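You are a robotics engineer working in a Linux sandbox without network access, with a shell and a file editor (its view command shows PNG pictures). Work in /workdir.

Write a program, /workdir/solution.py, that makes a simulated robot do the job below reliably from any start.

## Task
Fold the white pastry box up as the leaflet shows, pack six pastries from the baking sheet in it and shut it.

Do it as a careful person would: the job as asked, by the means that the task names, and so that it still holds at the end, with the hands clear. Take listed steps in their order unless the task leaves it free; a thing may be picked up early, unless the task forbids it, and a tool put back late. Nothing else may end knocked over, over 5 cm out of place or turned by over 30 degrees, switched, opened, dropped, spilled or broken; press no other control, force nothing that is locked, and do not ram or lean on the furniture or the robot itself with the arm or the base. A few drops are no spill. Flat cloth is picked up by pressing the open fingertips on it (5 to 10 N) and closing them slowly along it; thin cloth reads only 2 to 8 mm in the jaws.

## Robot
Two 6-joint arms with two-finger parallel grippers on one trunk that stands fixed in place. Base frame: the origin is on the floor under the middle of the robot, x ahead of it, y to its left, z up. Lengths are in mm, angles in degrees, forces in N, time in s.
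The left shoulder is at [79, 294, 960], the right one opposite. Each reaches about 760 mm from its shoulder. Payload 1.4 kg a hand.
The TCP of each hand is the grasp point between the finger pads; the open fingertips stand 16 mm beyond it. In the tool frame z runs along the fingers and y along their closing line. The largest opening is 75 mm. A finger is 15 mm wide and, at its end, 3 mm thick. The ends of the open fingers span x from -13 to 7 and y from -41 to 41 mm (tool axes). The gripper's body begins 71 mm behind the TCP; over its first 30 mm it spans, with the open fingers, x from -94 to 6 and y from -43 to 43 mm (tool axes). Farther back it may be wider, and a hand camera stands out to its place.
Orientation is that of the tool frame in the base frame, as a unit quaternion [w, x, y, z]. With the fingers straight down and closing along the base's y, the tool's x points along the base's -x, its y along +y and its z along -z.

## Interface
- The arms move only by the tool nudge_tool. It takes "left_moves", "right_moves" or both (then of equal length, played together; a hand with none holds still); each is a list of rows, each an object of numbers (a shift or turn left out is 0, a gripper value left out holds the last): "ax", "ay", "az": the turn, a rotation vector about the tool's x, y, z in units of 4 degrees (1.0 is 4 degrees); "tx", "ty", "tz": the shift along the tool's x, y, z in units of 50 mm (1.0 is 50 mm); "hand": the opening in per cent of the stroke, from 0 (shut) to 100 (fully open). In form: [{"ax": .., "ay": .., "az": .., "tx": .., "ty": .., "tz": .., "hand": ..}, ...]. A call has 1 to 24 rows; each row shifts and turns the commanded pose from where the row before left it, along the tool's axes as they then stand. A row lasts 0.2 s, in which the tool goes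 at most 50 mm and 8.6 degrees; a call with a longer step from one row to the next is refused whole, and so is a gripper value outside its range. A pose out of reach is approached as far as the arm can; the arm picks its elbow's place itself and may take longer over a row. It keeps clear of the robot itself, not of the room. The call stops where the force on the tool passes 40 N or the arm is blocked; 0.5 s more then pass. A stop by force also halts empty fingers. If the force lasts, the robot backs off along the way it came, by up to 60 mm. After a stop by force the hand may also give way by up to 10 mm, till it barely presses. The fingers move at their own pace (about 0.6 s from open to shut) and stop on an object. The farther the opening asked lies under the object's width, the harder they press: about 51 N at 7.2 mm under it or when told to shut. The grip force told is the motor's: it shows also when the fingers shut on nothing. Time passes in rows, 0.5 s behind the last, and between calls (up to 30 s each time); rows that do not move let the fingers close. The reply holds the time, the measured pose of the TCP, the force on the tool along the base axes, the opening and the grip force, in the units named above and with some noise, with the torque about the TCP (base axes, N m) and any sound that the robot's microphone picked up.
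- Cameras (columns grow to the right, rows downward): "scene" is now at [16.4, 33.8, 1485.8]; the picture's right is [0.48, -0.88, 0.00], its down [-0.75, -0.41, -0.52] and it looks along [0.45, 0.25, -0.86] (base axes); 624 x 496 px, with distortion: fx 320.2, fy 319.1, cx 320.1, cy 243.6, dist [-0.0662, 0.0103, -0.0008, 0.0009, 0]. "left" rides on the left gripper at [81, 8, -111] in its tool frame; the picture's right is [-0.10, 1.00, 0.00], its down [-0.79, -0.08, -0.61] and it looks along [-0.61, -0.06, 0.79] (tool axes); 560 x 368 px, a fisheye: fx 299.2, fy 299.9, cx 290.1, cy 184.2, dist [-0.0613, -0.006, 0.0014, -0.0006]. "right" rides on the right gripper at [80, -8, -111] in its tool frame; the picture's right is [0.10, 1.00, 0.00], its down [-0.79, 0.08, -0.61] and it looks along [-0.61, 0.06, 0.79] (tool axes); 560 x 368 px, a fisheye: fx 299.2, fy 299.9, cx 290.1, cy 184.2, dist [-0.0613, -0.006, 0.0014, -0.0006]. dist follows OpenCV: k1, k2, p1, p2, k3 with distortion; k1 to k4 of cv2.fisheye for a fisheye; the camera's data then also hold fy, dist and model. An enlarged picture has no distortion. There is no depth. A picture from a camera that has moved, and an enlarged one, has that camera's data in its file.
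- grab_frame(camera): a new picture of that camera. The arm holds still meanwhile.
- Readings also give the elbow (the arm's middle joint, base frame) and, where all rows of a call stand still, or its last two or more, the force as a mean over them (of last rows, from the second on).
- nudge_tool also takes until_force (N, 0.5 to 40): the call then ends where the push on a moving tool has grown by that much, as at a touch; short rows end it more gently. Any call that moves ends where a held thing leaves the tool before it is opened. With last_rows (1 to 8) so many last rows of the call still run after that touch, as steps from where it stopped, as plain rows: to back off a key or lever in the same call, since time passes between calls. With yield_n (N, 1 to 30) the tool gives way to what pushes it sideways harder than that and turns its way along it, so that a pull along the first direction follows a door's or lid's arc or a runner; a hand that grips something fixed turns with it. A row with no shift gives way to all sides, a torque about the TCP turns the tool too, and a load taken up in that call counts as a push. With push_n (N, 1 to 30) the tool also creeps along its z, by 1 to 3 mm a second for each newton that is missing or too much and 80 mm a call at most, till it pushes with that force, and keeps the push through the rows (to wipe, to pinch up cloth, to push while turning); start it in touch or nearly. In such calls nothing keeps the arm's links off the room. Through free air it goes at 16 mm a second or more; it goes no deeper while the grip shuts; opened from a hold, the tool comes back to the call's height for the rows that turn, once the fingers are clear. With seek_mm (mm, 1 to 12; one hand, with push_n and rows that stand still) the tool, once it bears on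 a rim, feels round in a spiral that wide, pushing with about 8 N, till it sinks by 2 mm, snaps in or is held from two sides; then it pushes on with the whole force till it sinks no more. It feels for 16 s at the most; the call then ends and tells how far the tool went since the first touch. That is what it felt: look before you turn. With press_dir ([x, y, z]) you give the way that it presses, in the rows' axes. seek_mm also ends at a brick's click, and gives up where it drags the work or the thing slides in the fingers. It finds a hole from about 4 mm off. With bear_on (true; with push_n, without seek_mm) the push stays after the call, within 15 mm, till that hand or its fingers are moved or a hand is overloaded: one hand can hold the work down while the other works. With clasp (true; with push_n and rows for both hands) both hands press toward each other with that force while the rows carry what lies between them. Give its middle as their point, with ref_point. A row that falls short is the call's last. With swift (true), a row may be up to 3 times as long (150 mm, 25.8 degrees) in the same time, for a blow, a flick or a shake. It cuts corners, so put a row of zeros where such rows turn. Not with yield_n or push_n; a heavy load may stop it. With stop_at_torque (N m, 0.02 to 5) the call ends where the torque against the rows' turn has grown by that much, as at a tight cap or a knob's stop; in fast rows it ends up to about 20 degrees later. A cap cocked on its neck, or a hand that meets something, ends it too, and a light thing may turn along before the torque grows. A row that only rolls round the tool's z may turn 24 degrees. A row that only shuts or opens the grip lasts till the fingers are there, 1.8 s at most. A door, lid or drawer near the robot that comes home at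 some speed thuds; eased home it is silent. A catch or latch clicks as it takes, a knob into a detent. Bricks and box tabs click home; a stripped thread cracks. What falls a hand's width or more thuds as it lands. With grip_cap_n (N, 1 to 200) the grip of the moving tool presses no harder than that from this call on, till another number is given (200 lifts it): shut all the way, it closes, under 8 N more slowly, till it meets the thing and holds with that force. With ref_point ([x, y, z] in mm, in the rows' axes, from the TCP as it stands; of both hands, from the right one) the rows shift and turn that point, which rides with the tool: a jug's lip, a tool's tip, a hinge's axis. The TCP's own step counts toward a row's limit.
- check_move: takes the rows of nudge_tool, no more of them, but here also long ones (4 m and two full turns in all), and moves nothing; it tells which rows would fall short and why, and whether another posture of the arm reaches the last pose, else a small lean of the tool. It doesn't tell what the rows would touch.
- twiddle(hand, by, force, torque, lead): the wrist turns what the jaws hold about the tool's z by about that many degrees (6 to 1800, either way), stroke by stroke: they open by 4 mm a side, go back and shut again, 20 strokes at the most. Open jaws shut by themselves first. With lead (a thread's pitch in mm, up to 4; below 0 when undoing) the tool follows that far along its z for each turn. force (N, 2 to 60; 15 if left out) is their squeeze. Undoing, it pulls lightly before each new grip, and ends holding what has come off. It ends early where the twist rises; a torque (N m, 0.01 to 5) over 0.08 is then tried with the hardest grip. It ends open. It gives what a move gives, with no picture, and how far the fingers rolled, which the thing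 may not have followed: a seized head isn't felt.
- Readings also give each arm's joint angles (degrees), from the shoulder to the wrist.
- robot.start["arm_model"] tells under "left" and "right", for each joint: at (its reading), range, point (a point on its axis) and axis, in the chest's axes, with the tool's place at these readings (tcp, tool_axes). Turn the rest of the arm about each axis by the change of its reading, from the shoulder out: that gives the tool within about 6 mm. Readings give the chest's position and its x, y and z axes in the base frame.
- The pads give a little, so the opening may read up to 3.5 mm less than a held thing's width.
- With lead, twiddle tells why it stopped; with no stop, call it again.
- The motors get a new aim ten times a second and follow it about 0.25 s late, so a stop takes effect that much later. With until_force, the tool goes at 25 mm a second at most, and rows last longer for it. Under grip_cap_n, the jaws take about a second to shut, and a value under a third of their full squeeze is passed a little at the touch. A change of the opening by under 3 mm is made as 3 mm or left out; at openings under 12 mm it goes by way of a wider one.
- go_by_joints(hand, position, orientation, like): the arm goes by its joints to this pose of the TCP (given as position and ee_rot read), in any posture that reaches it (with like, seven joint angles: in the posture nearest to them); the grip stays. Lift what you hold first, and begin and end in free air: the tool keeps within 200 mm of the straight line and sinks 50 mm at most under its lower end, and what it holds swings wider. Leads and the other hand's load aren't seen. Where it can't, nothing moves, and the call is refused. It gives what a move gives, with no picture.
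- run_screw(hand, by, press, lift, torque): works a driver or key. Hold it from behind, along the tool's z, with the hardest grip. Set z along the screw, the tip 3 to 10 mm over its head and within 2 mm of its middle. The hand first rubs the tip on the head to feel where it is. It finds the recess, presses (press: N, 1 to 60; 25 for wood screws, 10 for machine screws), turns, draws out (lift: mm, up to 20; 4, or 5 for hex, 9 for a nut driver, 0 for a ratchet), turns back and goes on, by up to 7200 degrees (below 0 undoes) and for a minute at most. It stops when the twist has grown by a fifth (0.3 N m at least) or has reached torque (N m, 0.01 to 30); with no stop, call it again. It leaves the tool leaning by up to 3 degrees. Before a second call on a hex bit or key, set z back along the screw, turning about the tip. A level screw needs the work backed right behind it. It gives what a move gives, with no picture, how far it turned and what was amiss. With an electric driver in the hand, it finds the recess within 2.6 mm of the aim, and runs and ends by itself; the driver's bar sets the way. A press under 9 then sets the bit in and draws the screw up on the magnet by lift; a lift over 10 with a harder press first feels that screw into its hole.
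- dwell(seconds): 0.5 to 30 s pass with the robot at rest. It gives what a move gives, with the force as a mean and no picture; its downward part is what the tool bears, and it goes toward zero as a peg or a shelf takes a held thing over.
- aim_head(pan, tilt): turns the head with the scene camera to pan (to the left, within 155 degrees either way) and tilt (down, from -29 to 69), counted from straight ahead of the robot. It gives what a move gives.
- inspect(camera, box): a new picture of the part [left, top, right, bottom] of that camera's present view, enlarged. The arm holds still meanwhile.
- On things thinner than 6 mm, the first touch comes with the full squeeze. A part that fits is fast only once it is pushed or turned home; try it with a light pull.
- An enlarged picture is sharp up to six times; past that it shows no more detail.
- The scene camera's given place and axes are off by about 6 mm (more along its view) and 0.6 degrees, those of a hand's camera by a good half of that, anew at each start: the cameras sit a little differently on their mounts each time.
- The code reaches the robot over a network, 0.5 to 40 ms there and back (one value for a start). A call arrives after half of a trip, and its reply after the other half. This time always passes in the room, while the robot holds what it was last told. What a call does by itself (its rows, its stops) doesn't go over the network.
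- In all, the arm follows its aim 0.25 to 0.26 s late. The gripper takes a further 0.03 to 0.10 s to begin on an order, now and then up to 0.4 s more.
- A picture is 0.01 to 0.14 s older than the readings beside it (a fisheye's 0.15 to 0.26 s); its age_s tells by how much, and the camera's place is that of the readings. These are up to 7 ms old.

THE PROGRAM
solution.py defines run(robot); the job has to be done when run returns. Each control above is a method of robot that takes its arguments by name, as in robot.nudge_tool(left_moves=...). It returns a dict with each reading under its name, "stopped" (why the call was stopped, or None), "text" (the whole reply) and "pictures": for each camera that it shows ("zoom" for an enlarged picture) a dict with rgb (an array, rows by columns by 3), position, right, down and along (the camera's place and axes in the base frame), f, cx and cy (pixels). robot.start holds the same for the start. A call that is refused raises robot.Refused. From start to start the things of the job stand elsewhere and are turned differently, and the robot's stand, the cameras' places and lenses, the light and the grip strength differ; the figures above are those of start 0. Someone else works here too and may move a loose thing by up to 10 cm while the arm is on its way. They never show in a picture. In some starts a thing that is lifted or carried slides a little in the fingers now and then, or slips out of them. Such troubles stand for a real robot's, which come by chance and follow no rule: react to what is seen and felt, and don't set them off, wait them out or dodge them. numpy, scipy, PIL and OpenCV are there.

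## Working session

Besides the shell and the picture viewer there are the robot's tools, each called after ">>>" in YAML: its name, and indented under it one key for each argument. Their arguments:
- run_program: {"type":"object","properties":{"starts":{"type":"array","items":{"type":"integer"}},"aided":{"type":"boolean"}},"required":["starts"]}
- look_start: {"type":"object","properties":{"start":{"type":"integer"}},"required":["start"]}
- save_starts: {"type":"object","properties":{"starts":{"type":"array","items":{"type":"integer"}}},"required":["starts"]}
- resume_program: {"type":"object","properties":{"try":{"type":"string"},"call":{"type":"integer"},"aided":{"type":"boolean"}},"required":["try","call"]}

Start 0 reads:
time_s: 0.0
left_position: [335.7, 207.8, 972.9]
left_ee_rot: [0.0, 0.001, 1.0, 0.001]
left_contact_force: [0.1, 0.2, 0.3]
left_wrist_torque: [0.0, 0.01, 0.04]
left_finger_gap: 75.0
left_gripper_force: 0.0
left_joint angles: [16.1, 13.2, 0.0, 91.4, 75.3, 90.1, 16.0]
left_elbow: [136.9, 277.9, 1217.1]
right_position: [284.7, -426.8, 988.8]
right_ee_rot: [-0.001, 0.002, 1.0, -0.007]
right_contact_force: [0.5, 0.5, 0.3]
right_wrist_torque: [-0.01, 0.02, -0.02]
right_finger_gap: 75.0
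right_gripper_force: 0.1
right_joint angles: [-24.8, 5.2, 0.0, 97.1, 77.4, 90.8, -24.7]
right_elbow: [100.0, -318.8, 1223.0]
chest position: [-0.1, 0.0, 959.9]
chest axes: [[1.0, -0.0002, 0.0], [0.0002, 1.0, 0.0], [0.0, 0.0, 1.0]]
head pan, tilt: [28.5, 58.9]
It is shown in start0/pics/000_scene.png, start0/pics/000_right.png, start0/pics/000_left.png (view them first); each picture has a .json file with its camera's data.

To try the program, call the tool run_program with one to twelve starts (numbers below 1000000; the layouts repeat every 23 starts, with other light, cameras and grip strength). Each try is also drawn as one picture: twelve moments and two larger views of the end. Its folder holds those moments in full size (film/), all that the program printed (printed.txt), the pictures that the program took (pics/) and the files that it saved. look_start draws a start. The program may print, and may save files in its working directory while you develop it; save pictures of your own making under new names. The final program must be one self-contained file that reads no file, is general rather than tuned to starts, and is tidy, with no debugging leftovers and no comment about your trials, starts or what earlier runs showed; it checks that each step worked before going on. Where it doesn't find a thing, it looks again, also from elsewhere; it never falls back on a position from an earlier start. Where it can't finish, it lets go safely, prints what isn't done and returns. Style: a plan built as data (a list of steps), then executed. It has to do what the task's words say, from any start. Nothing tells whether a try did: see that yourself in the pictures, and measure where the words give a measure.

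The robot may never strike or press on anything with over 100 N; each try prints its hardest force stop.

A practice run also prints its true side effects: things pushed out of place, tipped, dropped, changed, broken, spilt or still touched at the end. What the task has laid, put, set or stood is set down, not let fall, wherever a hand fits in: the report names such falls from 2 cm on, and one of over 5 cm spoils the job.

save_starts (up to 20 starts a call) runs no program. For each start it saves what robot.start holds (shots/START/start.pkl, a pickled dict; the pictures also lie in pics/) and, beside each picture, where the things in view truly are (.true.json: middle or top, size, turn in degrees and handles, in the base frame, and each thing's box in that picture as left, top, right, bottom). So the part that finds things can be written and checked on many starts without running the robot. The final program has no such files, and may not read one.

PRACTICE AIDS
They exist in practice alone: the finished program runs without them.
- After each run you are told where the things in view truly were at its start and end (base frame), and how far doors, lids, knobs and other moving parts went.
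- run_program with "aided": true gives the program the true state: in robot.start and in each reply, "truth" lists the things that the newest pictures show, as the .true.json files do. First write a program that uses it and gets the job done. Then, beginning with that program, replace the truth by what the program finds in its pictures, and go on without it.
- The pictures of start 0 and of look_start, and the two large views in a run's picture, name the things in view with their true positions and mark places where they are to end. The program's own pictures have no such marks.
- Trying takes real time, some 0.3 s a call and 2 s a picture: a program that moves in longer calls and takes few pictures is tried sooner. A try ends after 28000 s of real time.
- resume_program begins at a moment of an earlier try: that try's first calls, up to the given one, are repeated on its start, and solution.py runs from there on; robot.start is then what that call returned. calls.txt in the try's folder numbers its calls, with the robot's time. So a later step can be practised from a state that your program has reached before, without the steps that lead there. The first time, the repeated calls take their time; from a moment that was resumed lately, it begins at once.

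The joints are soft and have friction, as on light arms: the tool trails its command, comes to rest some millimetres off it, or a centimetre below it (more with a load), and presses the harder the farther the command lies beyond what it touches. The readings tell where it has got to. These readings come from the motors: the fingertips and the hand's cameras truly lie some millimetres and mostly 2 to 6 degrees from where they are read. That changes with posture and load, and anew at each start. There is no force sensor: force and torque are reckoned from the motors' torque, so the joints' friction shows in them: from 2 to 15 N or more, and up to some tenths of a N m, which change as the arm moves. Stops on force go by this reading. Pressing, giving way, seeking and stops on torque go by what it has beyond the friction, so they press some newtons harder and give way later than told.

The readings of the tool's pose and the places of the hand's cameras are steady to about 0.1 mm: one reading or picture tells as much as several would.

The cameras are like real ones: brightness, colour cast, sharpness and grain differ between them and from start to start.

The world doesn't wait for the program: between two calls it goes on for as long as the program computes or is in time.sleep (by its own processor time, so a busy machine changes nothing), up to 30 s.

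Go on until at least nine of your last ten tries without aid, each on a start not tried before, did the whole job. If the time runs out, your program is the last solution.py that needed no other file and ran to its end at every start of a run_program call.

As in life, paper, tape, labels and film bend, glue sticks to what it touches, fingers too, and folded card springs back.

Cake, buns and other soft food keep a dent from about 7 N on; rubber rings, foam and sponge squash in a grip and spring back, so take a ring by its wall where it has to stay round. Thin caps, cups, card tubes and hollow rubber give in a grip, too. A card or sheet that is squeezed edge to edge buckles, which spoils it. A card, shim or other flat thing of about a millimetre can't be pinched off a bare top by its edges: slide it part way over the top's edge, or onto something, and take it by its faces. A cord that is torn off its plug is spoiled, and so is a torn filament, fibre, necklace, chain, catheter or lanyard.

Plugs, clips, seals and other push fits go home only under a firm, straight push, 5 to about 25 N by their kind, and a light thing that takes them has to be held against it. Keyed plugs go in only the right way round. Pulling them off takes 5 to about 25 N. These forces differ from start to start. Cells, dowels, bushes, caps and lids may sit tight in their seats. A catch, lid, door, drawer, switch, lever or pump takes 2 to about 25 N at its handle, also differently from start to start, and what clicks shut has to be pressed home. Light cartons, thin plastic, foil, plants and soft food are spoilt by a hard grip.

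```bash
cd /workdir; ls -laR . | head -50; nproc; free -g; python3 -V; cat start0/pics/*.json
```

```text
.:
total 16
drwxr-xr-x  4 agent agent 4096 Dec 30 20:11 .
drwxr-xr-x 22 root  root  4096 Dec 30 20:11 ..
drwxr-xr-x  2 agent agent 4096 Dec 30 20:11 pics
drwxr-xr-x  3 agent agent 4096 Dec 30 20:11 start0

./pics:
total 8
drwxr-xr-x 2 agent agent 4096 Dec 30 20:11 .
drwxr-xr-x 4 agent agent 4096 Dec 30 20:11 ..

./start0:
total 12
drwxr-xr-x 3 agent agent 4096 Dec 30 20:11 .
drwxr-xr-x 4 agent agent 4096 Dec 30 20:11 ..
drwxr-xr-x 2 agent agent 4096 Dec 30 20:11 pics

./start0/pics:
total 1064
drwxr-xr-x 2 agent agent   4096 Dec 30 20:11 .
drwxr-xr-x 3 agent agent   4096 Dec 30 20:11 ..
-rw-r--r-- 1 agent agent    273 Jan  1  1970 000_left.json
-rw-r--r-- 1 agent agent 308391 Jan  1  1970 000_left.png
-rw-r--r-- 1 agent agent    275 Jan  1  1970 000_right.json
-rw-r--r-- 1 agent agent 282902 Jan  1  1970 000_right.png
-rw-r--r-- 1 agent agent    273 Jan  1  1970 000_scene.json
-rw-r--r-- 1 agent agent 468590 Jan  1  1970 000_scene.png
2
               total        used        free      shared  buff/cache   available
Mem:               3           0           3           0           0           3
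Swap:              0           0           0
Python 3.13.15
{"position": [255.0, 215.0, 1084.0], "right": [0.0993, 0.995, 0.0022], "down": [0.7866, -0.0798, 0.6123], "along": [0.6094, -0.0591, -0.7906], "f": 299.2, "cx": 290.1, "cy": 184.2, "fy": 299.9, "dist": [-0.0613, -0.006, 0.0014, -0.0006], "model": "fisheye", "age_s": 0.255}{"position": [204.7, -432.8, 1099.4], "right": [-0.0942, 0.9954, -0.0129], "down": [0.7886, 0.0826, 0.6094], "along": [0.6076, 0.0472, -0.7928], "f": 299.2, "cx": 290.1, "cy": 184.2, "fy": 299.9, "dist": [-0.0613, -0.006, 0.0014, -0.0006], "model": "fisheye", "age_s": 0.232}{"position": [16.4, 33.8, 1485.8], "right": [0.4763, -0.8793, 0.0], "down": [-0.7528, -0.4078, -0.5168], "along": [0.4544, 0.2462, -0.8561], "f": 320.2, "cx": 320.1, "cy": 243.6, "fy": 319.1, "dist": [-0.0662, 0.0103, -0.0008, 0.0009, 0], "model": "radial", "age_s": 0.024}
```

View /workdir/start0/pics/000_scene.png

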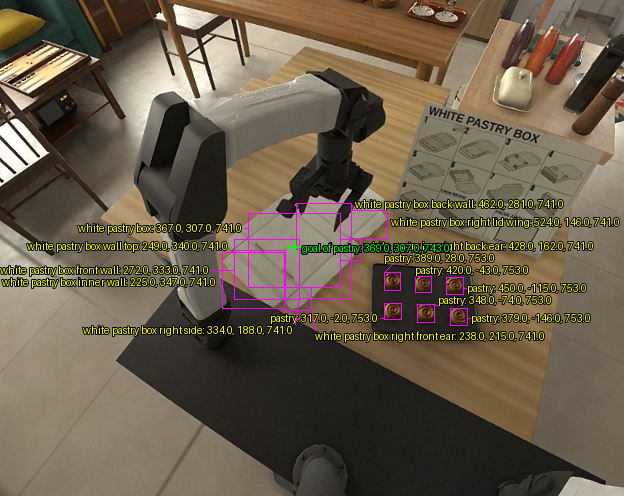

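View /workdir/start0/pics/000_left.png

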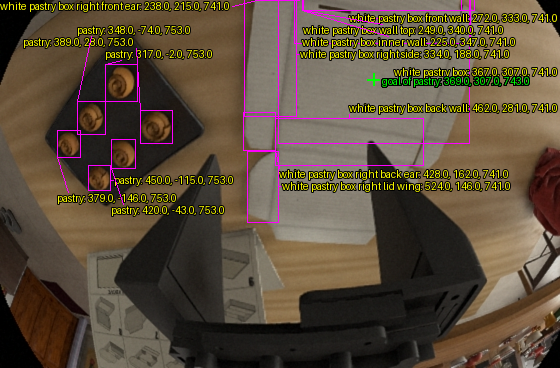

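View /workdir/start0/pics/000_right.png

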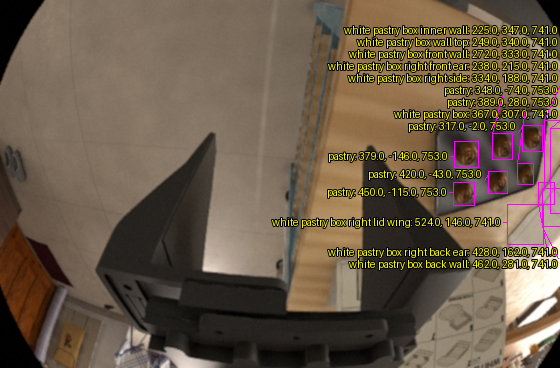

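>>> save_starts:
  starts: [0,1,2,3,4,5,6,7,8,9,10,11]

```text
shots/0: start.pkl, pics/000_scene.true.json, pics/000_right.true.json, pics/000_left.true.json
shots/1: start.pkl, pics/000_scene.true.json, pics/000_right.true.json, pics/000_left.true.json
shots/2: start.pkl, pics/000_scene.true.json, pics/000_right.true.json, pics/000_left.true.json
shots/3: start.pkl, pics/000_scene.true.json, pics/000_right.true.json, pics/000_left.true.json
shots/4: start.pkl, pics/000_scene.true.json, pics/000_right.true.json, pics/000_left.true.json
shots/5: start.pkl, pics/000_scene.true.json, pics/000_right.true.json, pics/000_left.true.json
shots/6: start.pkl, pics/000_scene.true.json, pics/000_right.true.json, pics/000_left.true.json
shots/7: start.pkl, pics/000_scene.true.json, pics/000_right.true.json, pics/000_left.true.json
shots/8: start.pkl, pics/000_scene.true.json, pics/000_right.true.json, pics/000_left.true.json
shots/9: start.pkl, pics/000_scene.true.json, pics/000_right.true.json, pics/000_left.true.json
shots/10: start.pkl, pics/000_scene.true.json, pics/000_right.true.json, pics/000_left.true.json
shots/11: start.pkl, pics/000_scene.true.json, pics/000_right.true.json, pics/000_left.true.json
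```

>>> look_start:
  start: 1

```text
time_s: 0.0
left_position: [311.3, 118.9, 953.6]
left_ee_rot: [0.0, 0.001, 1.0, -0.003]
left_contact_force: [0.1, 0.5, -1.0]
left_wrist_torque: [0.01, -0.01, 0.0]
left_finger_gap: 75.0
left_gripper_force: 0.1
left_joint angles: [31.4, 16.4, 0.0, 91.8, 71.7, 89.7, 31.2]
left_elbow: [141.0, 250.9, 1213.1]
right_position: [264.6, -456.8, 1012.0]
right_ee_rot: [0.001, 0.002, 1.0, -0.007]
right_contact_force: [-0.4, -0.6, -0.5]
right_wrist_torque: [-0.01, 0.0, 0.02]
right_finger_gap: 75.0
right_gripper_force: 0.1
right_joint angles: [-31.9, 4.6, 0.0, 92.4, 82.4, 90.6, -31.7]
right_elbow: [95.0, -322.1, 1223.2]
chest position: [0.1, 0.3, 960.0]
chest axes: [[1.0, -0.0002, 0.0], [0.0002, 1.0, 0.0], [0.0, 0.0, 1.0]]
head pan, tilt: [1.6, 59.6]
pictures: runs/002_start1/pics/000_scene.png, runs/002_start1/pics/000_right.png, runs/002_start1/pics/000_left.png
```

```bash
cd /workdir; ls -R shots/0 runs; cat shots/0/pics/000_scene.true.json; echo; cat shots/0/pics/000_left.true.json; python3 -c "
import pickle
d=pickle.load(open('shots/0/start.pkl','rb'))
for k,v in d.items():
    if k=='pictures':
        for c,p in v.items(): print(c,{a:(b if a!='rgb' else b.shape) for a,b in p.items()})
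    else: print(k,v)
"; pip list 2>/dev/null
```

```text
runs:
002_start1

runs/002_start1:
pics

runs/002_start1/pics:
000_left.json
000_left.png
000_right.json
000_right.png
000_scene.json
000_scene.png

shots/0:
pics
start.pkl

shots/0/pics:
000_left.json
000_left.png
000_left.true.json
000_right.json
000_right.png
000_right.true.json
000_scene.json
000_scene.png
000_scene.true.json
{"time_s": 0.0, "things": [{"name": "white pastry box", "centre": [367.0, 307.0, 741.0], "size": [203.0, 153.0, 3.0], "yaw": -106.0, "tilt": 0, "foot_top_z": [740.0, 743.0], "box": [248, 213, 340, 287]}, {"name": "pastry", "centre": [379.0, -146.0, 753.0], "size": [43.0, 42.0, 19.0], "yaw": 140.0, "tilt": 0, "foot_top_z": [744.0, 763.0], "box": [450, 308, 467, 325]}, {"name": "white pastry box inside", "top": [369.0, 307.0, 743.0], "size": [176.0, 116.0], "yaw": -106.0}, {"name": "pastry", "centre": [450.0, -115.0, 753.0], "size": [43.0, 42.0, 19.0], "yaw": -2.0, "tilt": 0, "foot_top_z": [744.0, 763.0], "box": [446, 277, 463, 294]}, {"name": "pastry", "centre": [420.0, -43.0, 753.0], "size": [43.0, 42.0, 19.0], "yaw": 89.0, "tilt": 0, "foot_top_z": [744.0, 763.0], "box": [415, 276, 431, 292]}, {"name": "pastry", "centre": [317.0, -2.0, 753.0], "size": [43.0, 42.0, 19.0], "yaw": 67.0, "tilt": 0, "foot_top_z": [744.0, 763.0], "box": [384, 303, 401, 319]}, {"name": "pastry", "centre": [389.0, 28.0, 753.0], "size": [43.0, 42.0, 19.0], "yaw": -26.0, "tilt": 0, "foot_top_z": [744.0, 763.0], "box": [384, 272, 400, 290]}, {"name": "pastry", "centre": [348.0, -74.0, 753.0], "size": [43.0, 42.0, 19.0], "yaw": -33.0, "tilt": 0, "foot_top_z": [744.0, 763.0], "box": [417, 304, 434, 322]}, {"name": "white pastry box right side", "centre": [334.0, 188.0, 741.0], "moves": "turns", "axis": [-0.96, 0.27, 0.0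], "pivot": [340.0, 209.0, 741.0], "now": 0.0, "shut_open": [90.0, 0.0], "box": [299, 250, 351, 298]}, {"name": "white pastry box right front ear", "centre": [238.0, 215.0, 741.0], "handles": [[219.0, 225.0, 741.0]], "moves": "turns", "axis": [0.27, 0.96, 0.0], "pivot": [264.0, 207.0, 741.0], "now": -0.0, "shut_open": [90.0, 0.0], "box": [284, 287, 311, 310]}, {"name": "white pastry box right back ear", "centre": [428.0, 162.0, 741.0], "handles": [[447.0, 162.0, 741.0]], "moves": "turns", "axis": [-0.27, -0.96, 0.0], "pivot": [405.0, 168.0, 741.0], "now": 0.0, "shut_open": [90.0, 0.0], "box": [340, 239, 360, 260]}, {"name": "white pastry box front wall", "centre": [272.0, 333.0, 741.0], "moves": "turns", "axis": [0.27, 0.96, 0.0], "pivot": [293.0, 328.0, 741.0], "now": -0.0, "shut_open": [90.0, 0.0], "box": [234, 239, 299, 299]}, {"name": "white pastry box back wall", "centre": [462.0, 281.0, 741.0], "moves": "turns", "axis": [-0.27, -0.96, 0.0], "pivot": [441.0, 286.0, 741.0], "now": -0.0, "shut_open": [90.0, 0.0], "box": [296, 203, 351, 249]}, {"name": "white pastry box wall top", "centre": [249.0, 340.0, 741.0], "moves": "turns", "axis": [0.27, 0.96, 0.0], "pivot": [252.0, 339.0, 741.0], "now": -0.0, "shut_open": [90.0, 0.0], "box": [234, 250, 285, 299]}, {"name": "white pastry box inner wall", "centre": [225.0, 347.0, 741.0], "handles": [[212.0, 350.0, 741.0]], "moves": "turns", "axis": [0.27, 0.96, 0.0], "pivot": [245.0, 341.0, 741.0], "now": 0.0, "shut_open": [90.0, 0.0], "box": [222, 252, 284, 308]}, {"name": "white pastry box right lid wing", "centre": [524.0, 146.0, 741.0], "handles": [[530.0, 133.0, 741.0]], "moves": "turns", "axis": [-0.96, 0.27, 0.0], "pivot": [526.0, 162.0, 741.0], "now": 0.0, "shut_open": [90.0, 0.0], "box": [351, 210, 387, 239]}]}
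{"time_s": 0.0, "things": [{"name": "white pastry box", "centre": [367.0, 307.0, 741.0], "size": [203.0, 153.0, 3.0], "yaw": -106.0, "tilt": 0, "foot_top_z": [740.0, 743.0], "box": [278, -3, 469, 143]}, {"name": "pastry", "centre": [379.0, -146.0, 753.0], "size": [43.0, 42.0, 19.0], "yaw": 140.0, "tilt": 0, "foot_top_z": [744.0, 763.0], "box": [57, 130, 80, 157]}, {"name": "white pastry box inside", "top": [369.0, 307.0, 743.0], "size": [176.0, 116.0], "yaw": -106.0}, {"name": "pastry", "centre": [450.0, -115.0, 753.0], "size": [43.0, 42.0, 19.0], "yaw": -2.0, "tilt": 0, "foot_top_z": [744.0, 763.0], "box": [88, 165, 110, 190]}, {"name": "pastry", "centre": [420.0, -43.0, 753.0], "size": [43.0, 42.0, 19.0], "yaw": 89.0, "tilt": 0, "foot_top_z": [744.0, 763.0], "box": [111, 139, 135, 168]}, {"name": "pastry", "centre": [317.0, -2.0, 753.0], "size": [43.0, 42.0, 19.0], "yaw": 67.0, "tilt": 0, "foot_top_z": [744.0, 763.0], "box": [105, 64, 137, 101]}, {"name": "pastry", "centre": [389.0, 28.0, 753.0], "size": [43.0, 42.0, 19.0], "yaw": -26.0, "tilt": 0, "foot_top_z": [744.0, 763.0], "box": [140, 110, 172, 143]}, {"name": "pastry", "centre": [348.0, -74.0, 753.0], "size": [43.0, 42.0, 19.0], "yaw": -33.0, "tilt": 0, "foot_top_z": [744.0, 763.0], "box": [77, 101, 105, 134]}, {"name": "white pastry box right side", "centre": [334.0, 188.0, 741.0], "moves": "turns", "axis": [-0.96, 0.27, 0.0], "pivot": [340.0, 209.0, 741.0], "now": 0.0, "shut_open": [90.0, 0.0], "box": [244, -5, 296, 116]}, {"name": "white pastry box right front ear", "centre": [238.0, 215.0, 741.0], "handles": [[219.0, 225.0, 741.0]], "moves": "turns", "axis": [0.27, 0.96, 0.0], "pivot": [264.0, 207.0, 741.0], "now": -0.0, "shut_open": [90.0, 0.0], "box": [257, -47, 299, 0]}, {"name": "white pastry box right back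 ear", "centre": [428.0, 162.0, 741.0], "handles": [[447.0, 162.0, 741.0]], "moves": "turns", "axis": [-0.27, -0.96, 0.0], "pivot": [405.0, 168.0, 741.0], "now": 0.0, "shut_open": [90.0, 0.0], "box": [243, 112, 275, 150]}, {"name": "white pastry box front wall", "centre": [272.0, 333.0, 741.0], "moves": "turns", "axis": [0.27, 0.96, 0.0], "pivot": [293.0, 328.0, 741.0], "now": -0.0, "shut_open": [90.0, 0.0], "box": [294, -37, 470, 43]}, {"name": "white pastry box back wall", "centre": [462.0, 281.0, 741.0], "moves": "turns", "axis": [-0.27, -0.96, 0.0], "pivot": [441.0, 286.0, 741.0], "now": -0.0, "shut_open": [90.0, 0.0], "box": [275, 118, 423, 165]}, {"name": "white pastry box wall top", "centre": [249.0, 340.0, 741.0], "moves": "turns", "axis": [0.27, 0.96, 0.0], "pivot": [252.0, 339.0, 741.0], "now": -0.0, "shut_open": [90.0, 0.0], "box": [303, -41, 461, 10]}, {"name": "white pastry box inner wall", "centre": [225.0, 347.0, 741.0], "handles": [[212.0, 350.0, 741.0]], "moves": "turns", "axis": [0.27, 0.96, 0.0], "pivot": [245.0, 341.0, 741.0], "now": 0.0, "shut_open": [90.0, 0.0], "box": [302, -71, 474, 10]}, {"name": "white pastry box right lid wing", "centre": [524.0, 146.0, 741.0], "handles": [[530.0, 133.0, 741.0]], "moves": "turns", "axis": [-0.96, 0.27, 0.0], "pivot": [526.0, 162.0, 741.0], "now": 0.0, "shut_open": [90.0, 0.0], "box": [247, 151, 278, 222]}]}stopped None
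text time_s: 0.0
left_position: [335.7, 207.8, 972.9]
left_ee_rot: [0.0, 0.001, 1.0, 0.001]
left_contact_force: [0.1, 0.2, 0.3]
left_wrist_torque: [0.0, 0.01, 0.04]
left_finger_gap: 75.0
left_gripper_force: 0.0
left_joint angles: [16.1, 13.2, 0.0, 91.4, 75.3, 90.1, 16.0]
left_elbow: [136.9, 277.9, 1217.1]
right_position: [284.7, -426.8, 988.8]
right_ee_rot: [-0.001, 0.002, 1.0, -0.007]
right_contact_force: [0.5, 0.5, 0.3]
right_wrist_torque: [-0.01, 0.02, -0.02]
right_finger_gap: 75.0
right_gripper_force: 0.1
right_joint angles: [-24.8, 5.2, 0.0, 97.1, 77.4, 90.8, -24.7]
right_elbow: [100.0, -318.8, 1223.0]
chest position: [-0.1, 0.0, 959.9]
chest axes: [[1.0, -0.0002, 0.0], [0.0002, 1.0, 0.0], [0.0, 0.0, 1.0]]
head pan, tilt: [28.5, 58.9]
time_s 0.0
left_position [335.7, 207.8, 972.9]
left_ee_rot [0.0, 0.001, 1.0, 0.001]
left_contact_force [0.1, 0.2, 0.3]
left_wrist_torque [0.0, 0.01, 0.04]
left_finger_gap 75.0
left_gripper_force 0.0
left_joint angles [16.1, 13.2, 0.0, 91.4, 75.3, 90.1, 16.0]
left_elbow [136.9, 277.9, 1217.1]
right_position [284.7, -426.8, 988.8]
right_ee_rot [-0.001, 0.002, 1.0, -0.007]
right_contact_force [0.5, 0.5, 0.3]
right_wrist_torque [-0.01, 0.02, -0.02]
right_finger_gap 75.0
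right_gripper_force 0.1
right_joint angles [-24.8, 5.2, 0.0, 97.1, 77.4, 90.8, -24.7]
right_elbow [100.0, -318.8, 1223.0]
chest position [-0.1, 0.0, 959.9]
chest axes [[1.0, -0.0002, 0.0], [0.0002, 1.0, 0.0], [0.0, 0.0, 1.0]]
head pan, tilt [28.5, 58.9]
scene {'position': array([  16.4,   33.8, 1485.8]), 'right': array([ 0.4763, -0.8793,  0.    ]), 'down': array([-0.7528, -0.4078, -0.5168]), 'along': array([ 0.4544,  0.2462, -0.8561]), 'f': 320.2, 'cx': 320.1, 'cy': 243.6, 'fy': 319.1, 'dist': array([-0.0662,  0.0103, -0.0008,  0.0009,  0.    ]), 'model': 'radial', 'age_s': 0.024, 'rgb': (496, 624, 3)}
right {'position': array([ 204.7, -432.8, 1099.4]), 'right': array([-0.0942,  0.9954, -0.0129]), 'down': array([0.7886, 0.0826, 0.6094]), 'along': array([ 0.6076,  0.0472, -0.7928]), 'f': 299.2, 'cx': 290.1, 'cy': 184.2, 'fy': 299.9, 'dist': array([-0.0613, -0.006 ,  0.0014, -0.0006]), 'model': 'fisheye', 'age_s': 0.232, 'rgb': (368, 560, 3)}
left {'position': array([ 255.,  215., 1084.]), 'right': array([0.0993, 0.995 , 0.0022]), 'down': array([ 0.7866, -0.0798,  0.6123]), 'along': array([ 0.6094, -0.0591, -0.7906]), 'f': 299.2, 'cx': 290.1, 'cy': 184.2, 'fy': 299.9, 'dist': array([-0.0613, -0.006 ,  0.0014, -0.0006]), 'model': 'fisheye', 'age_s': 0.255, 'rgb': (368, 560, 3)}
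arm_model {'left': {'at': [16.1, 13.24, 0.0, 91.4, 75.34, 90.08, 16.03], 'range': [[-148.0, 173.0], [-88.0, 118.0], [0.0, 0.0], [2.0, 175.0], [-88.0, 88.0], [2.0, 178.0], [-118.0, 118.0]], 'point': [[60.0, 300.0, -40.9], [79.2, 294.4, 0.0], [79.2, 294.4, 0.0], [137.3, 277.7, 257.0], [379.6, 207.7, 253.1], [417.6, 196.8, 179.1], [379.7, 207.8, 143.8]], 'axis': [[0.0, 0.0, -1.0], [0.2773, 0.9608, 0.0], [0.0, 0.0, 0.0], [0.2773, 0.9608, 0.0], [0.2773, 0.9608, 0.0], [0.9608, -0.2773, 0.0004], [-0.0007, -0.0012, 1.0]], 'slides': [False, False, False, False, False, False, False], 'tcp': [335.8, 208.0, 12.8], 'tool_axes': [[-1.0, 0.0011, -0.0007], [0.0011, 1.0, 0.0012], [0.0007, 0.0012, -1.0]]}, 'right': {'at': [-24.83, 5.24, 0.0, 97.13, 77.4, 90.78, -24.67], 'range': [[-148.0, 173.0], [-88.0, 118.0], [0.0, 0.0], [2.0, 175.0], [-88.0, 88.0], [2.0, 178.0], [-118.0, 118.0]], 'point': [[60.0, -300.0, -40.9], [78.2, -308.4, 0.0], [78.2, -308.4, 0.0], [100.0, -318.5, 262.9], [328.9, -424.4, 269.0], [365.0, -441.1, 195.2], [329.1, -425.0, 159.8]], 'axis': [[0.0, 0.0, 1.0], [0.4199, 0.9076, 0.0], [0.0, 0.0, 0.0], [0.4199, 0.9076, 0.0], [0.4199, 0.9076, 0.0], [-0.9076, 0.4199, -0.0041], [-0.0019, -0.0141, -0.9999]], 'slides': [False, False, False, False, False, False, False], 'tcp': [284.8, -426.7, 28.8], 'tool_axes': [[-1.0, 0.0027, 0.0019], [0.0027, 0.9999, -0.0141], [-0.0019, -0.0141, -0.9999]]}}
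```

View /workdir/runs/002_start1/pics/000_scene.png

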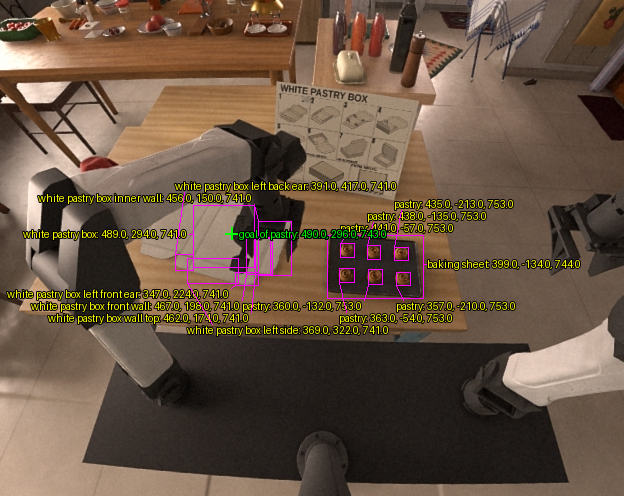

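>>> save_starts:
  starts: [12,13,14,15,16,17,18,19,20,21,22,23,24,46,47]

```text
shots/12: start.pkl, pics/000_scene.true.json, pics/000_right.true.json, pics/000_left.true.json
shots/13: start.pkl, pics/000_scene.true.json, pics/000_right.true.json, pics/000_left.true.json
shots/14: start.pkl, pics/000_scene.true.json, pics/000_right.true.json, pics/000_left.true.json
shots/15: start.pkl, pics/000_scene.true.json, pics/000_right.true.json, pics/000_left.true.json
shots/16: start.pkl, pics/000_scene.true.json, pics/000_right.true.json, pics/000_left.true.json
shots/17: start.pkl, pics/000_scene.true.json, pics/000_right.true.json, pics/000_left.true.json
shots/18: start.pkl, pics/000_scene.true.json, pics/000_right.true.json, pics/000_left.true.json
shots/19: start.pkl, pics/000_scene.true.json, pics/000_right.true.json, pics/000_left.true.json
shots/20: start.pkl, pics/000_scene.true.json, pics/000_right.true.json, pics/000_left.true.json
shots/21: start.pkl, pics/000_scene.true.json, pics/000_right.true.json, pics/000_left.true.json
shots/22: start.pkl, pics/000_scene.true.json, pics/000_right.true.json, pics/000_left.true.json
shots/23: start.pkl, pics/000_scene.true.json, pics/000_right.true.json, pics/000_left.true.json
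shots/24: start.pkl, pics/000_scene.true.json, pics/000_right.true.json, pics/000_left.true.json
shots/46: start.pkl, pics/000_scene.true.json, pics/000_right.true.json, pics/000_left.true.json
shots/47: start.pkl, pics/000_scene.true.json, pics/000_right.true.json, pics/000_left.true.json
```

```bash
cd /workdir; cat > survey.py <<'E'
import json,glob,pickle,numpy as np
for s in list(range(25))+[46,47]:
    th={}
    P=[]
    for c in ['scene','left','right']:
        for t in json.load(open(f'shots/{s}/pics/000_{c}.true.json'))['things']:
            if t['name']=='pastry':
                if t['centre'] not in [p['centre'] for p in P]: P.append(t)
            else: th[t['name']]=t
    d=pickle.load(open(f'shots/{s}/start.pkl','rb'))
    b=th.get('white pastry box'); sh=th.get('baking sheet')
    print(s,'box',b and (b['centre'],b['size'],b['yaw']),'sheet',sh and (sh['centre'],sh['size'],sh['yaw']),len(P),np.mean([p['centre'] for p in P],0).round(),P[0]['size'],d['head pan, tilt'],[k for k in th if 'box' not in k and k!='baking sheet'])
E
python3 survey.py; pip list 2>/dev/null
python3 -c "
from PIL import Image
for k in range(4):
    W=Image.new('RGB',(624*3,496*2))
    for i in range(6):
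        s=k*6+i
        W.paste(Image.open(f'shots/{s}/pics/000_scene.png'),(624*(i%3),496*(i//3)))
    W.save(f'/tmp/m{k}.png')
"
```

```text
0 box ([367.0, 307.0, 741.0], [203.0, 153.0, 3.0], -106.0) sheet None 6 [384. -59. 753.] [43.0, 42.0, 19.0] [28.5, 58.9] []
1 box ([489.0, 294.0, 741.0], [203.0, 153.0, 3.0], -13.0) sheet ([399.0, -134.0, 744.0], [260.0, 180.0, 8.0], -92.0) 6 [ 399. -134.  753.] [43.0, 42.0, 19.0] [1.6, 59.6] []
2 box ([544.0, 107.0, 741.0], [203.0, 153.0, 3.0], -20.0) sheet ([441.0, -235.0, 744.0], [260.0, 180.0, 8.0], 102.0) 6 [ 441. -235.  753.] [43.0, 42.0, 19.0] [-13.4, 58.8] []
3 box ([463.0, 219.0, 741.0], [203.0, 153.0, 3.0], 22.0) sheet ([432.0, -211.0, 744.0], [260.0, 180.0, 8.0], -67.0) 6 [ 432. -211.  753.] [43.0, 42.0, 19.0] [-1.2, 60.4] []
4 box ([400.0, 278.0, 741.0], [203.0, 153.0, 3.0], -105.0) sheet None 6 [450. -84. 753.] [43.0, 42.0, 19.0] [5.0, 55.7] []
5 box ([417.0, 296.0, 741.0], [203.0, 153.0, 3.0], -68.0) sheet ([380.0, -54.0, 744.0], [260.0, 180.0, 8.0], -115.0) 6 [380. -54. 753.] [43.0, 42.0, 19.0] [15.6, 60.9] []
6 box ([434.0, 279.0, 741.0], [203.0, 153.0, 3.0], -34.0) sheet ([417.0, -193.0, 744.0], [260.0, 180.0, 8.0], -13.0) 6 [ 417. -193.  753.] [43.0, 42.0, 19.0] [7.1, 61.5] []
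7 box ([329.0, 216.0, 741.0], [203.0, 153.0, 3.0], -8.0) sheet ([349.0, -222.0, 744.0], [260.0, 180.0, 8.0], -75.0) 6 [ 349. -222.  753.] [43.0, 42.0, 19.0] [-4.9, 66.3] []
8 box ([460.0, 289.0, 741.0], [203.0, 153.0, 3.0], -4.0) sheet None 6 [468. -65. 753.] [43.0, 42.0, 19.0] [18.1, 62.9] []
9 box ([436.0, 98.0, 741.0], [203.0, 153.0, 3.0], -72.0) sheet None 6 [ 487. -271.  753.] [43.0, 42.0, 19.0] [-15.0, 50.7] []
10 box ([436.0, 281.0, 741.0], [203.0, 153.0, 3.0], -111.0) sheet ([402.0, -41.0, 744.0], [260.0, 180.0, 8.0], -111.0) 6 [402. -41. 753.] [43.0, 42.0, 19.0] [12.2, 60.7] []
11 box ([518.0, 181.0, 741.0], [203.0, 153.0, 3.0], 147.0) sheet None 6 [ 498. -323.  753.] [43.0, 42.0, 19.0] [-2.8, 58.4] []
12 box ([441.0, 244.0, 741.0], [203.0, 153.0, 3.0], -89.0) sheet ([428.0, -206.0, 744.0], [260.0, 180.0, 8.0], -71.0) 6 [ 428. -206.  753.] [43.0, 42.0, 19.0] [-1.5, 60.2] ['leaflet']
13 box ([395.0, 290.0, 741.0], [203.0, 153.0, 3.0], -132.0) sheet None 6 [ 439. -220.  753.] [43.0, 42.0, 19.0] [10.0, 56.8] []
14 box ([467.0, 156.0, 741.0], [203.0, 153.0, 3.0], -84.0) sheet ([502.0, -208.0, 744.0], [260.0, 180.0, 8.0], -119.0) 6 [ 502. -208.  753.] [43.0, 42.0, 19.0] [-3.0, 57.6] []
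15 box ([499.0, 205.0, 741.0], [203.0, 153.0, 3.0], -6.0) sheet ([362.0, -200.0, 744.0], [260.0, 180.0, 8.0], -96.0) 6 [ 362. -200.  753.] [43.0, 42.0, 19.0] [3.2, 61.2] []
16 box ([399.0, 241.0, 741.0], [203.0, 153.0, 3.0], -72.0) sheet ([326.0, -131.0, 744.0], [260.0, 180.0, 8.0], 53.0) 6 [ 326. -131.  753.] [43.0, 42.0, 19.0] [12.0, 62.5] ['leaflet']
17 box ([288.0, 134.0, 741.0], [203.0, 153.0, 3.0], -90.0) sheet ([400.0, -221.0, 744.0], [260.0, 180.0, 8.0], 164.0) 6 [ 400. -221.  753.] [43.0, 42.0, 19.0] [-2.9, 65.2] []
18 box ([461.0, 198.0, 741.0], [203.0, 153.0, 3.0], 18.0) sheet ([429.0, -291.0, 744.0], [260.0, 180.0, 8.0], -176.0) 6 [ 430. -291.  753.] [43.0, 42.0, 19.0] [-6.3, 59.8] []
19 box ([400.0, 205.0, 741.0], [203.0, 153.0, 3.0], -28.0) sheet ([419.0, -283.0, 744.0], [260.0, 180.0, 8.0], 132.0) 6 [ 419. -283.  753.] [43.0, 42.0, 19.0] [10.9, 61.4] []
20 box ([400.0, 192.0, 741.0], [203.0, 153.0, 3.0], -70.0) sheet None 6 [ 470. -189.  753.] [43.0, 42.0, 19.0] [14.2, 51.1] []
21 box ([483.0, 147.0, 741.0], [203.0, 153.0, 3.0], -30.0) sheet None 6 [ 490. -302.  753.] [43.0, 42.0, 19.0] [-3.1, 60.6] []
22 box ([436.0, 131.0, 741.0], [203.0, 153.0, 3.0], 33.0) sheet ([473.0, -224.0, 744.0], [260.0, 180.0, 8.0], 37.0) 6 [ 473. -224.  753.] [43.0, 42.0, 19.0] [-9.7, 61.2] []
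23 box ([367.0, 307.0, 741.0], [203.0, 153.0, 3.0], -106.0) sheet None 6 [384. -58. 753.] [43.0, 42.0, 19.0] [28.1, 61.7] []
24 box ([489.0, 294.0, 741.0], [203.0, 153.0, 3.0], -13.0) sheet ([399.0, -134.0, 744.0], [260.0, 180.0, 8.0], -92.0) 6 [ 399. -134.  753.] [43.0, 42.0, 19.0] [12.2, 60.9] []
46 box ([367.0, 307.0, 741.0], [203.0, 153.0, 3.0], -106.0) sheet None 6 [384. -59. 753.] [43.0, 42.0, 19.0] [32.8, 55.4] []
47 box ([489.0, 294.0, 741.0], [203.0, 153.0, 3.0], -13.0) sheet ([399.0, -134.0, 744.0], [260.0, 180.0, 8.0], -92.0) 6 [ 399. -134.  753.] [43.0, 42.0, 19.0] [4.9, 59.6] []
```

View /tmp/m0.png

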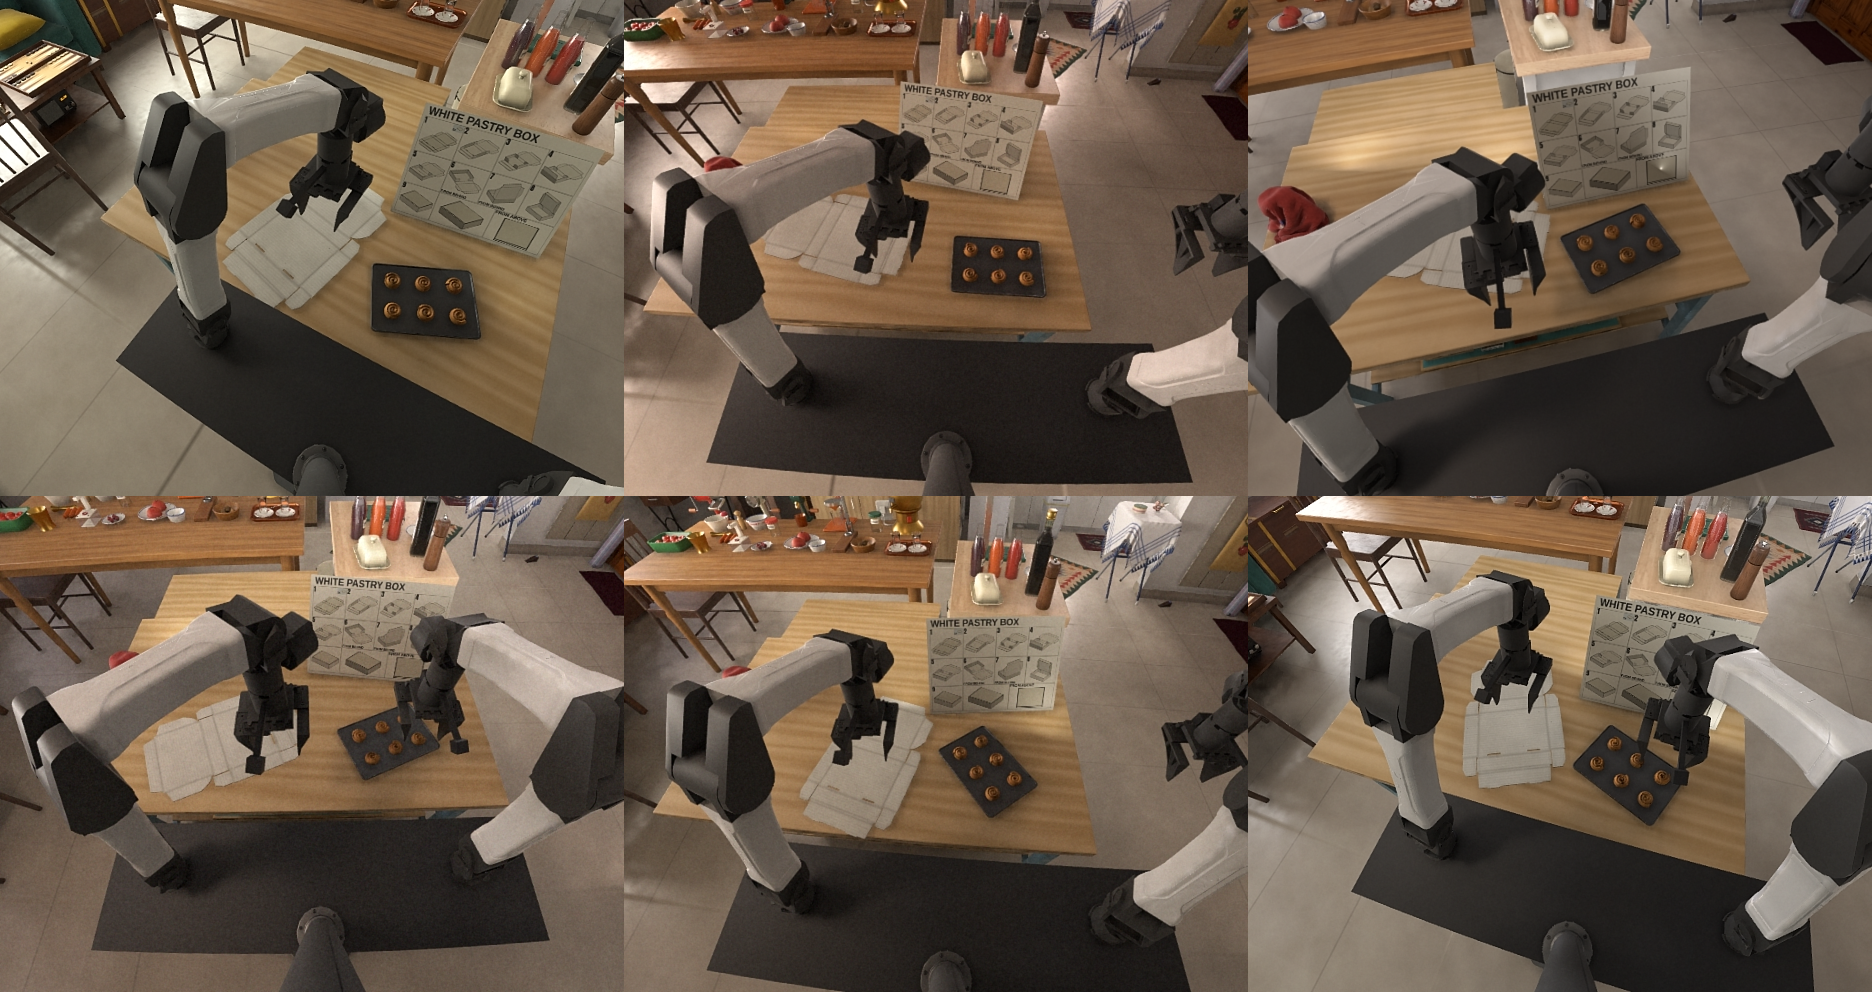

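View /tmp/m1.png

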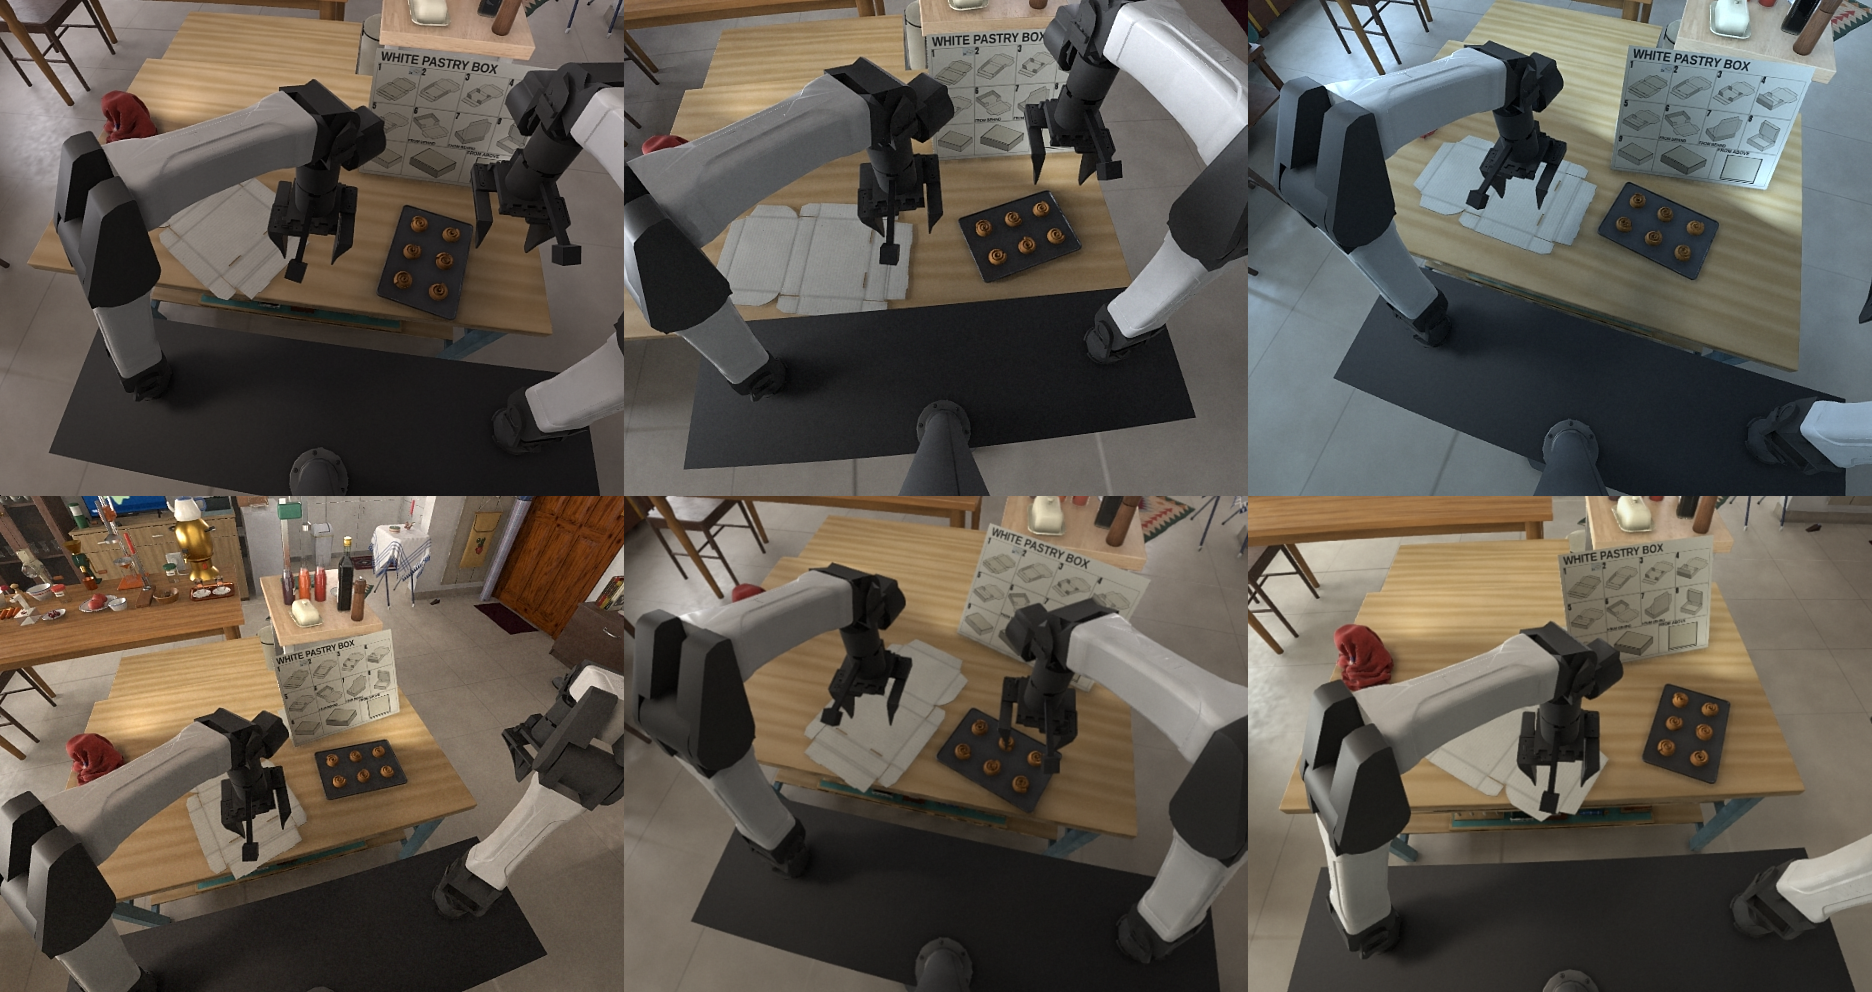

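View /tmp/m2.png

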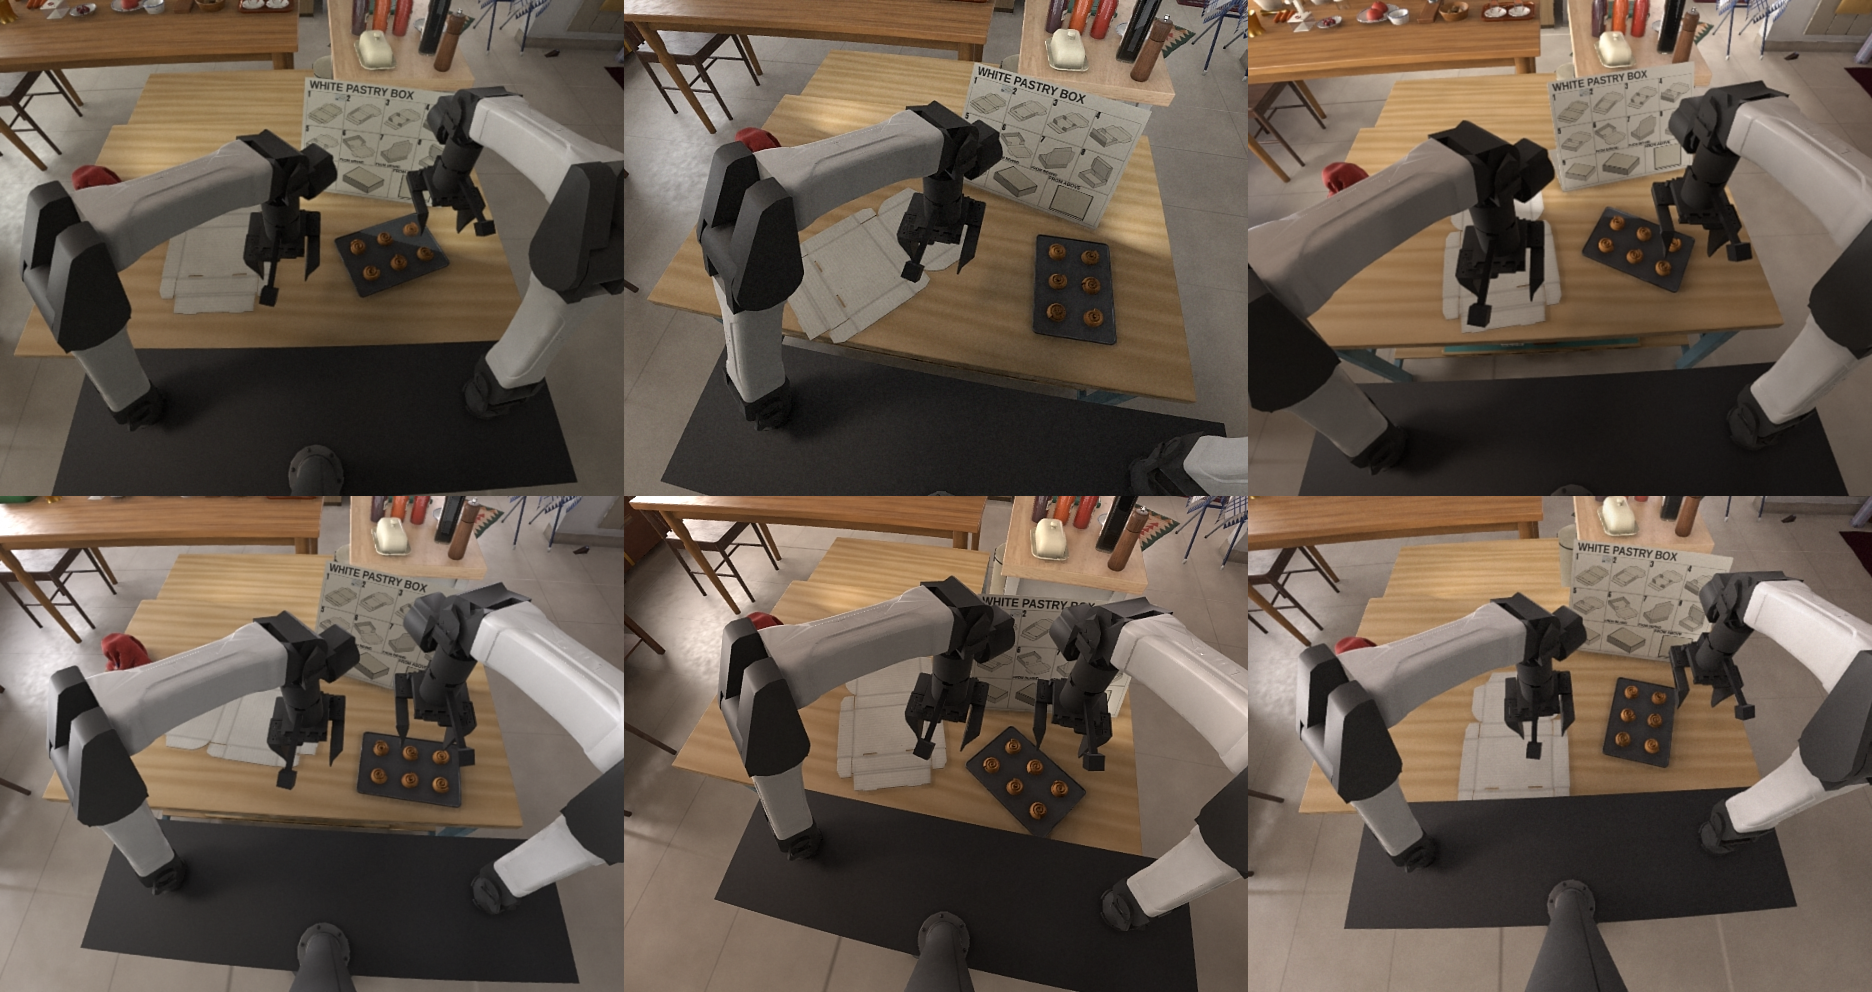

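```bash
cd /workdir; cat > solution.py <<'E'
import numpy as np, json, pickle
from PIL import Image
from scipy.spatial.transform import Rotation as Rot
def run(robot):
    print([a for a in dir(robot) if not a.startswith('_')])
    r=robot.nudge_tool(left_moves=[{'ty':0.9,'tx':0.2}]*7)
    print(r['text']); print({k:v for k,v in r.items() if k not in('pictures','text')}); print(list(r['pictures']))
    r=robot.grab_frame(camera='scene')
    print(r['text'])
    for i,b in enumerate([[385,95,610,265],[410,110,510,175],[500,125,600,200],[400,150,500,210],[480,170,580,230],[385,180,490,240],[470,200,560,265],[210,170,400,320],[215,225,330,320],[290,175,400,265],[365,255,485,345]]):
        r=robot.inspect(camera='scene',box=b)
        p=r['pictures']['zoom']
        print({a:(b if a!='rgb' else b.shape) for a,b in p.items()})
    print(json.dumps(r['truth']))
    r=robot.check_move(left_moves=[{'ty':2,'tx':-20}])
    print({k:v for k,v in r.items() if k not in('pictures','truth')})
E
```

```text
(no output)
```

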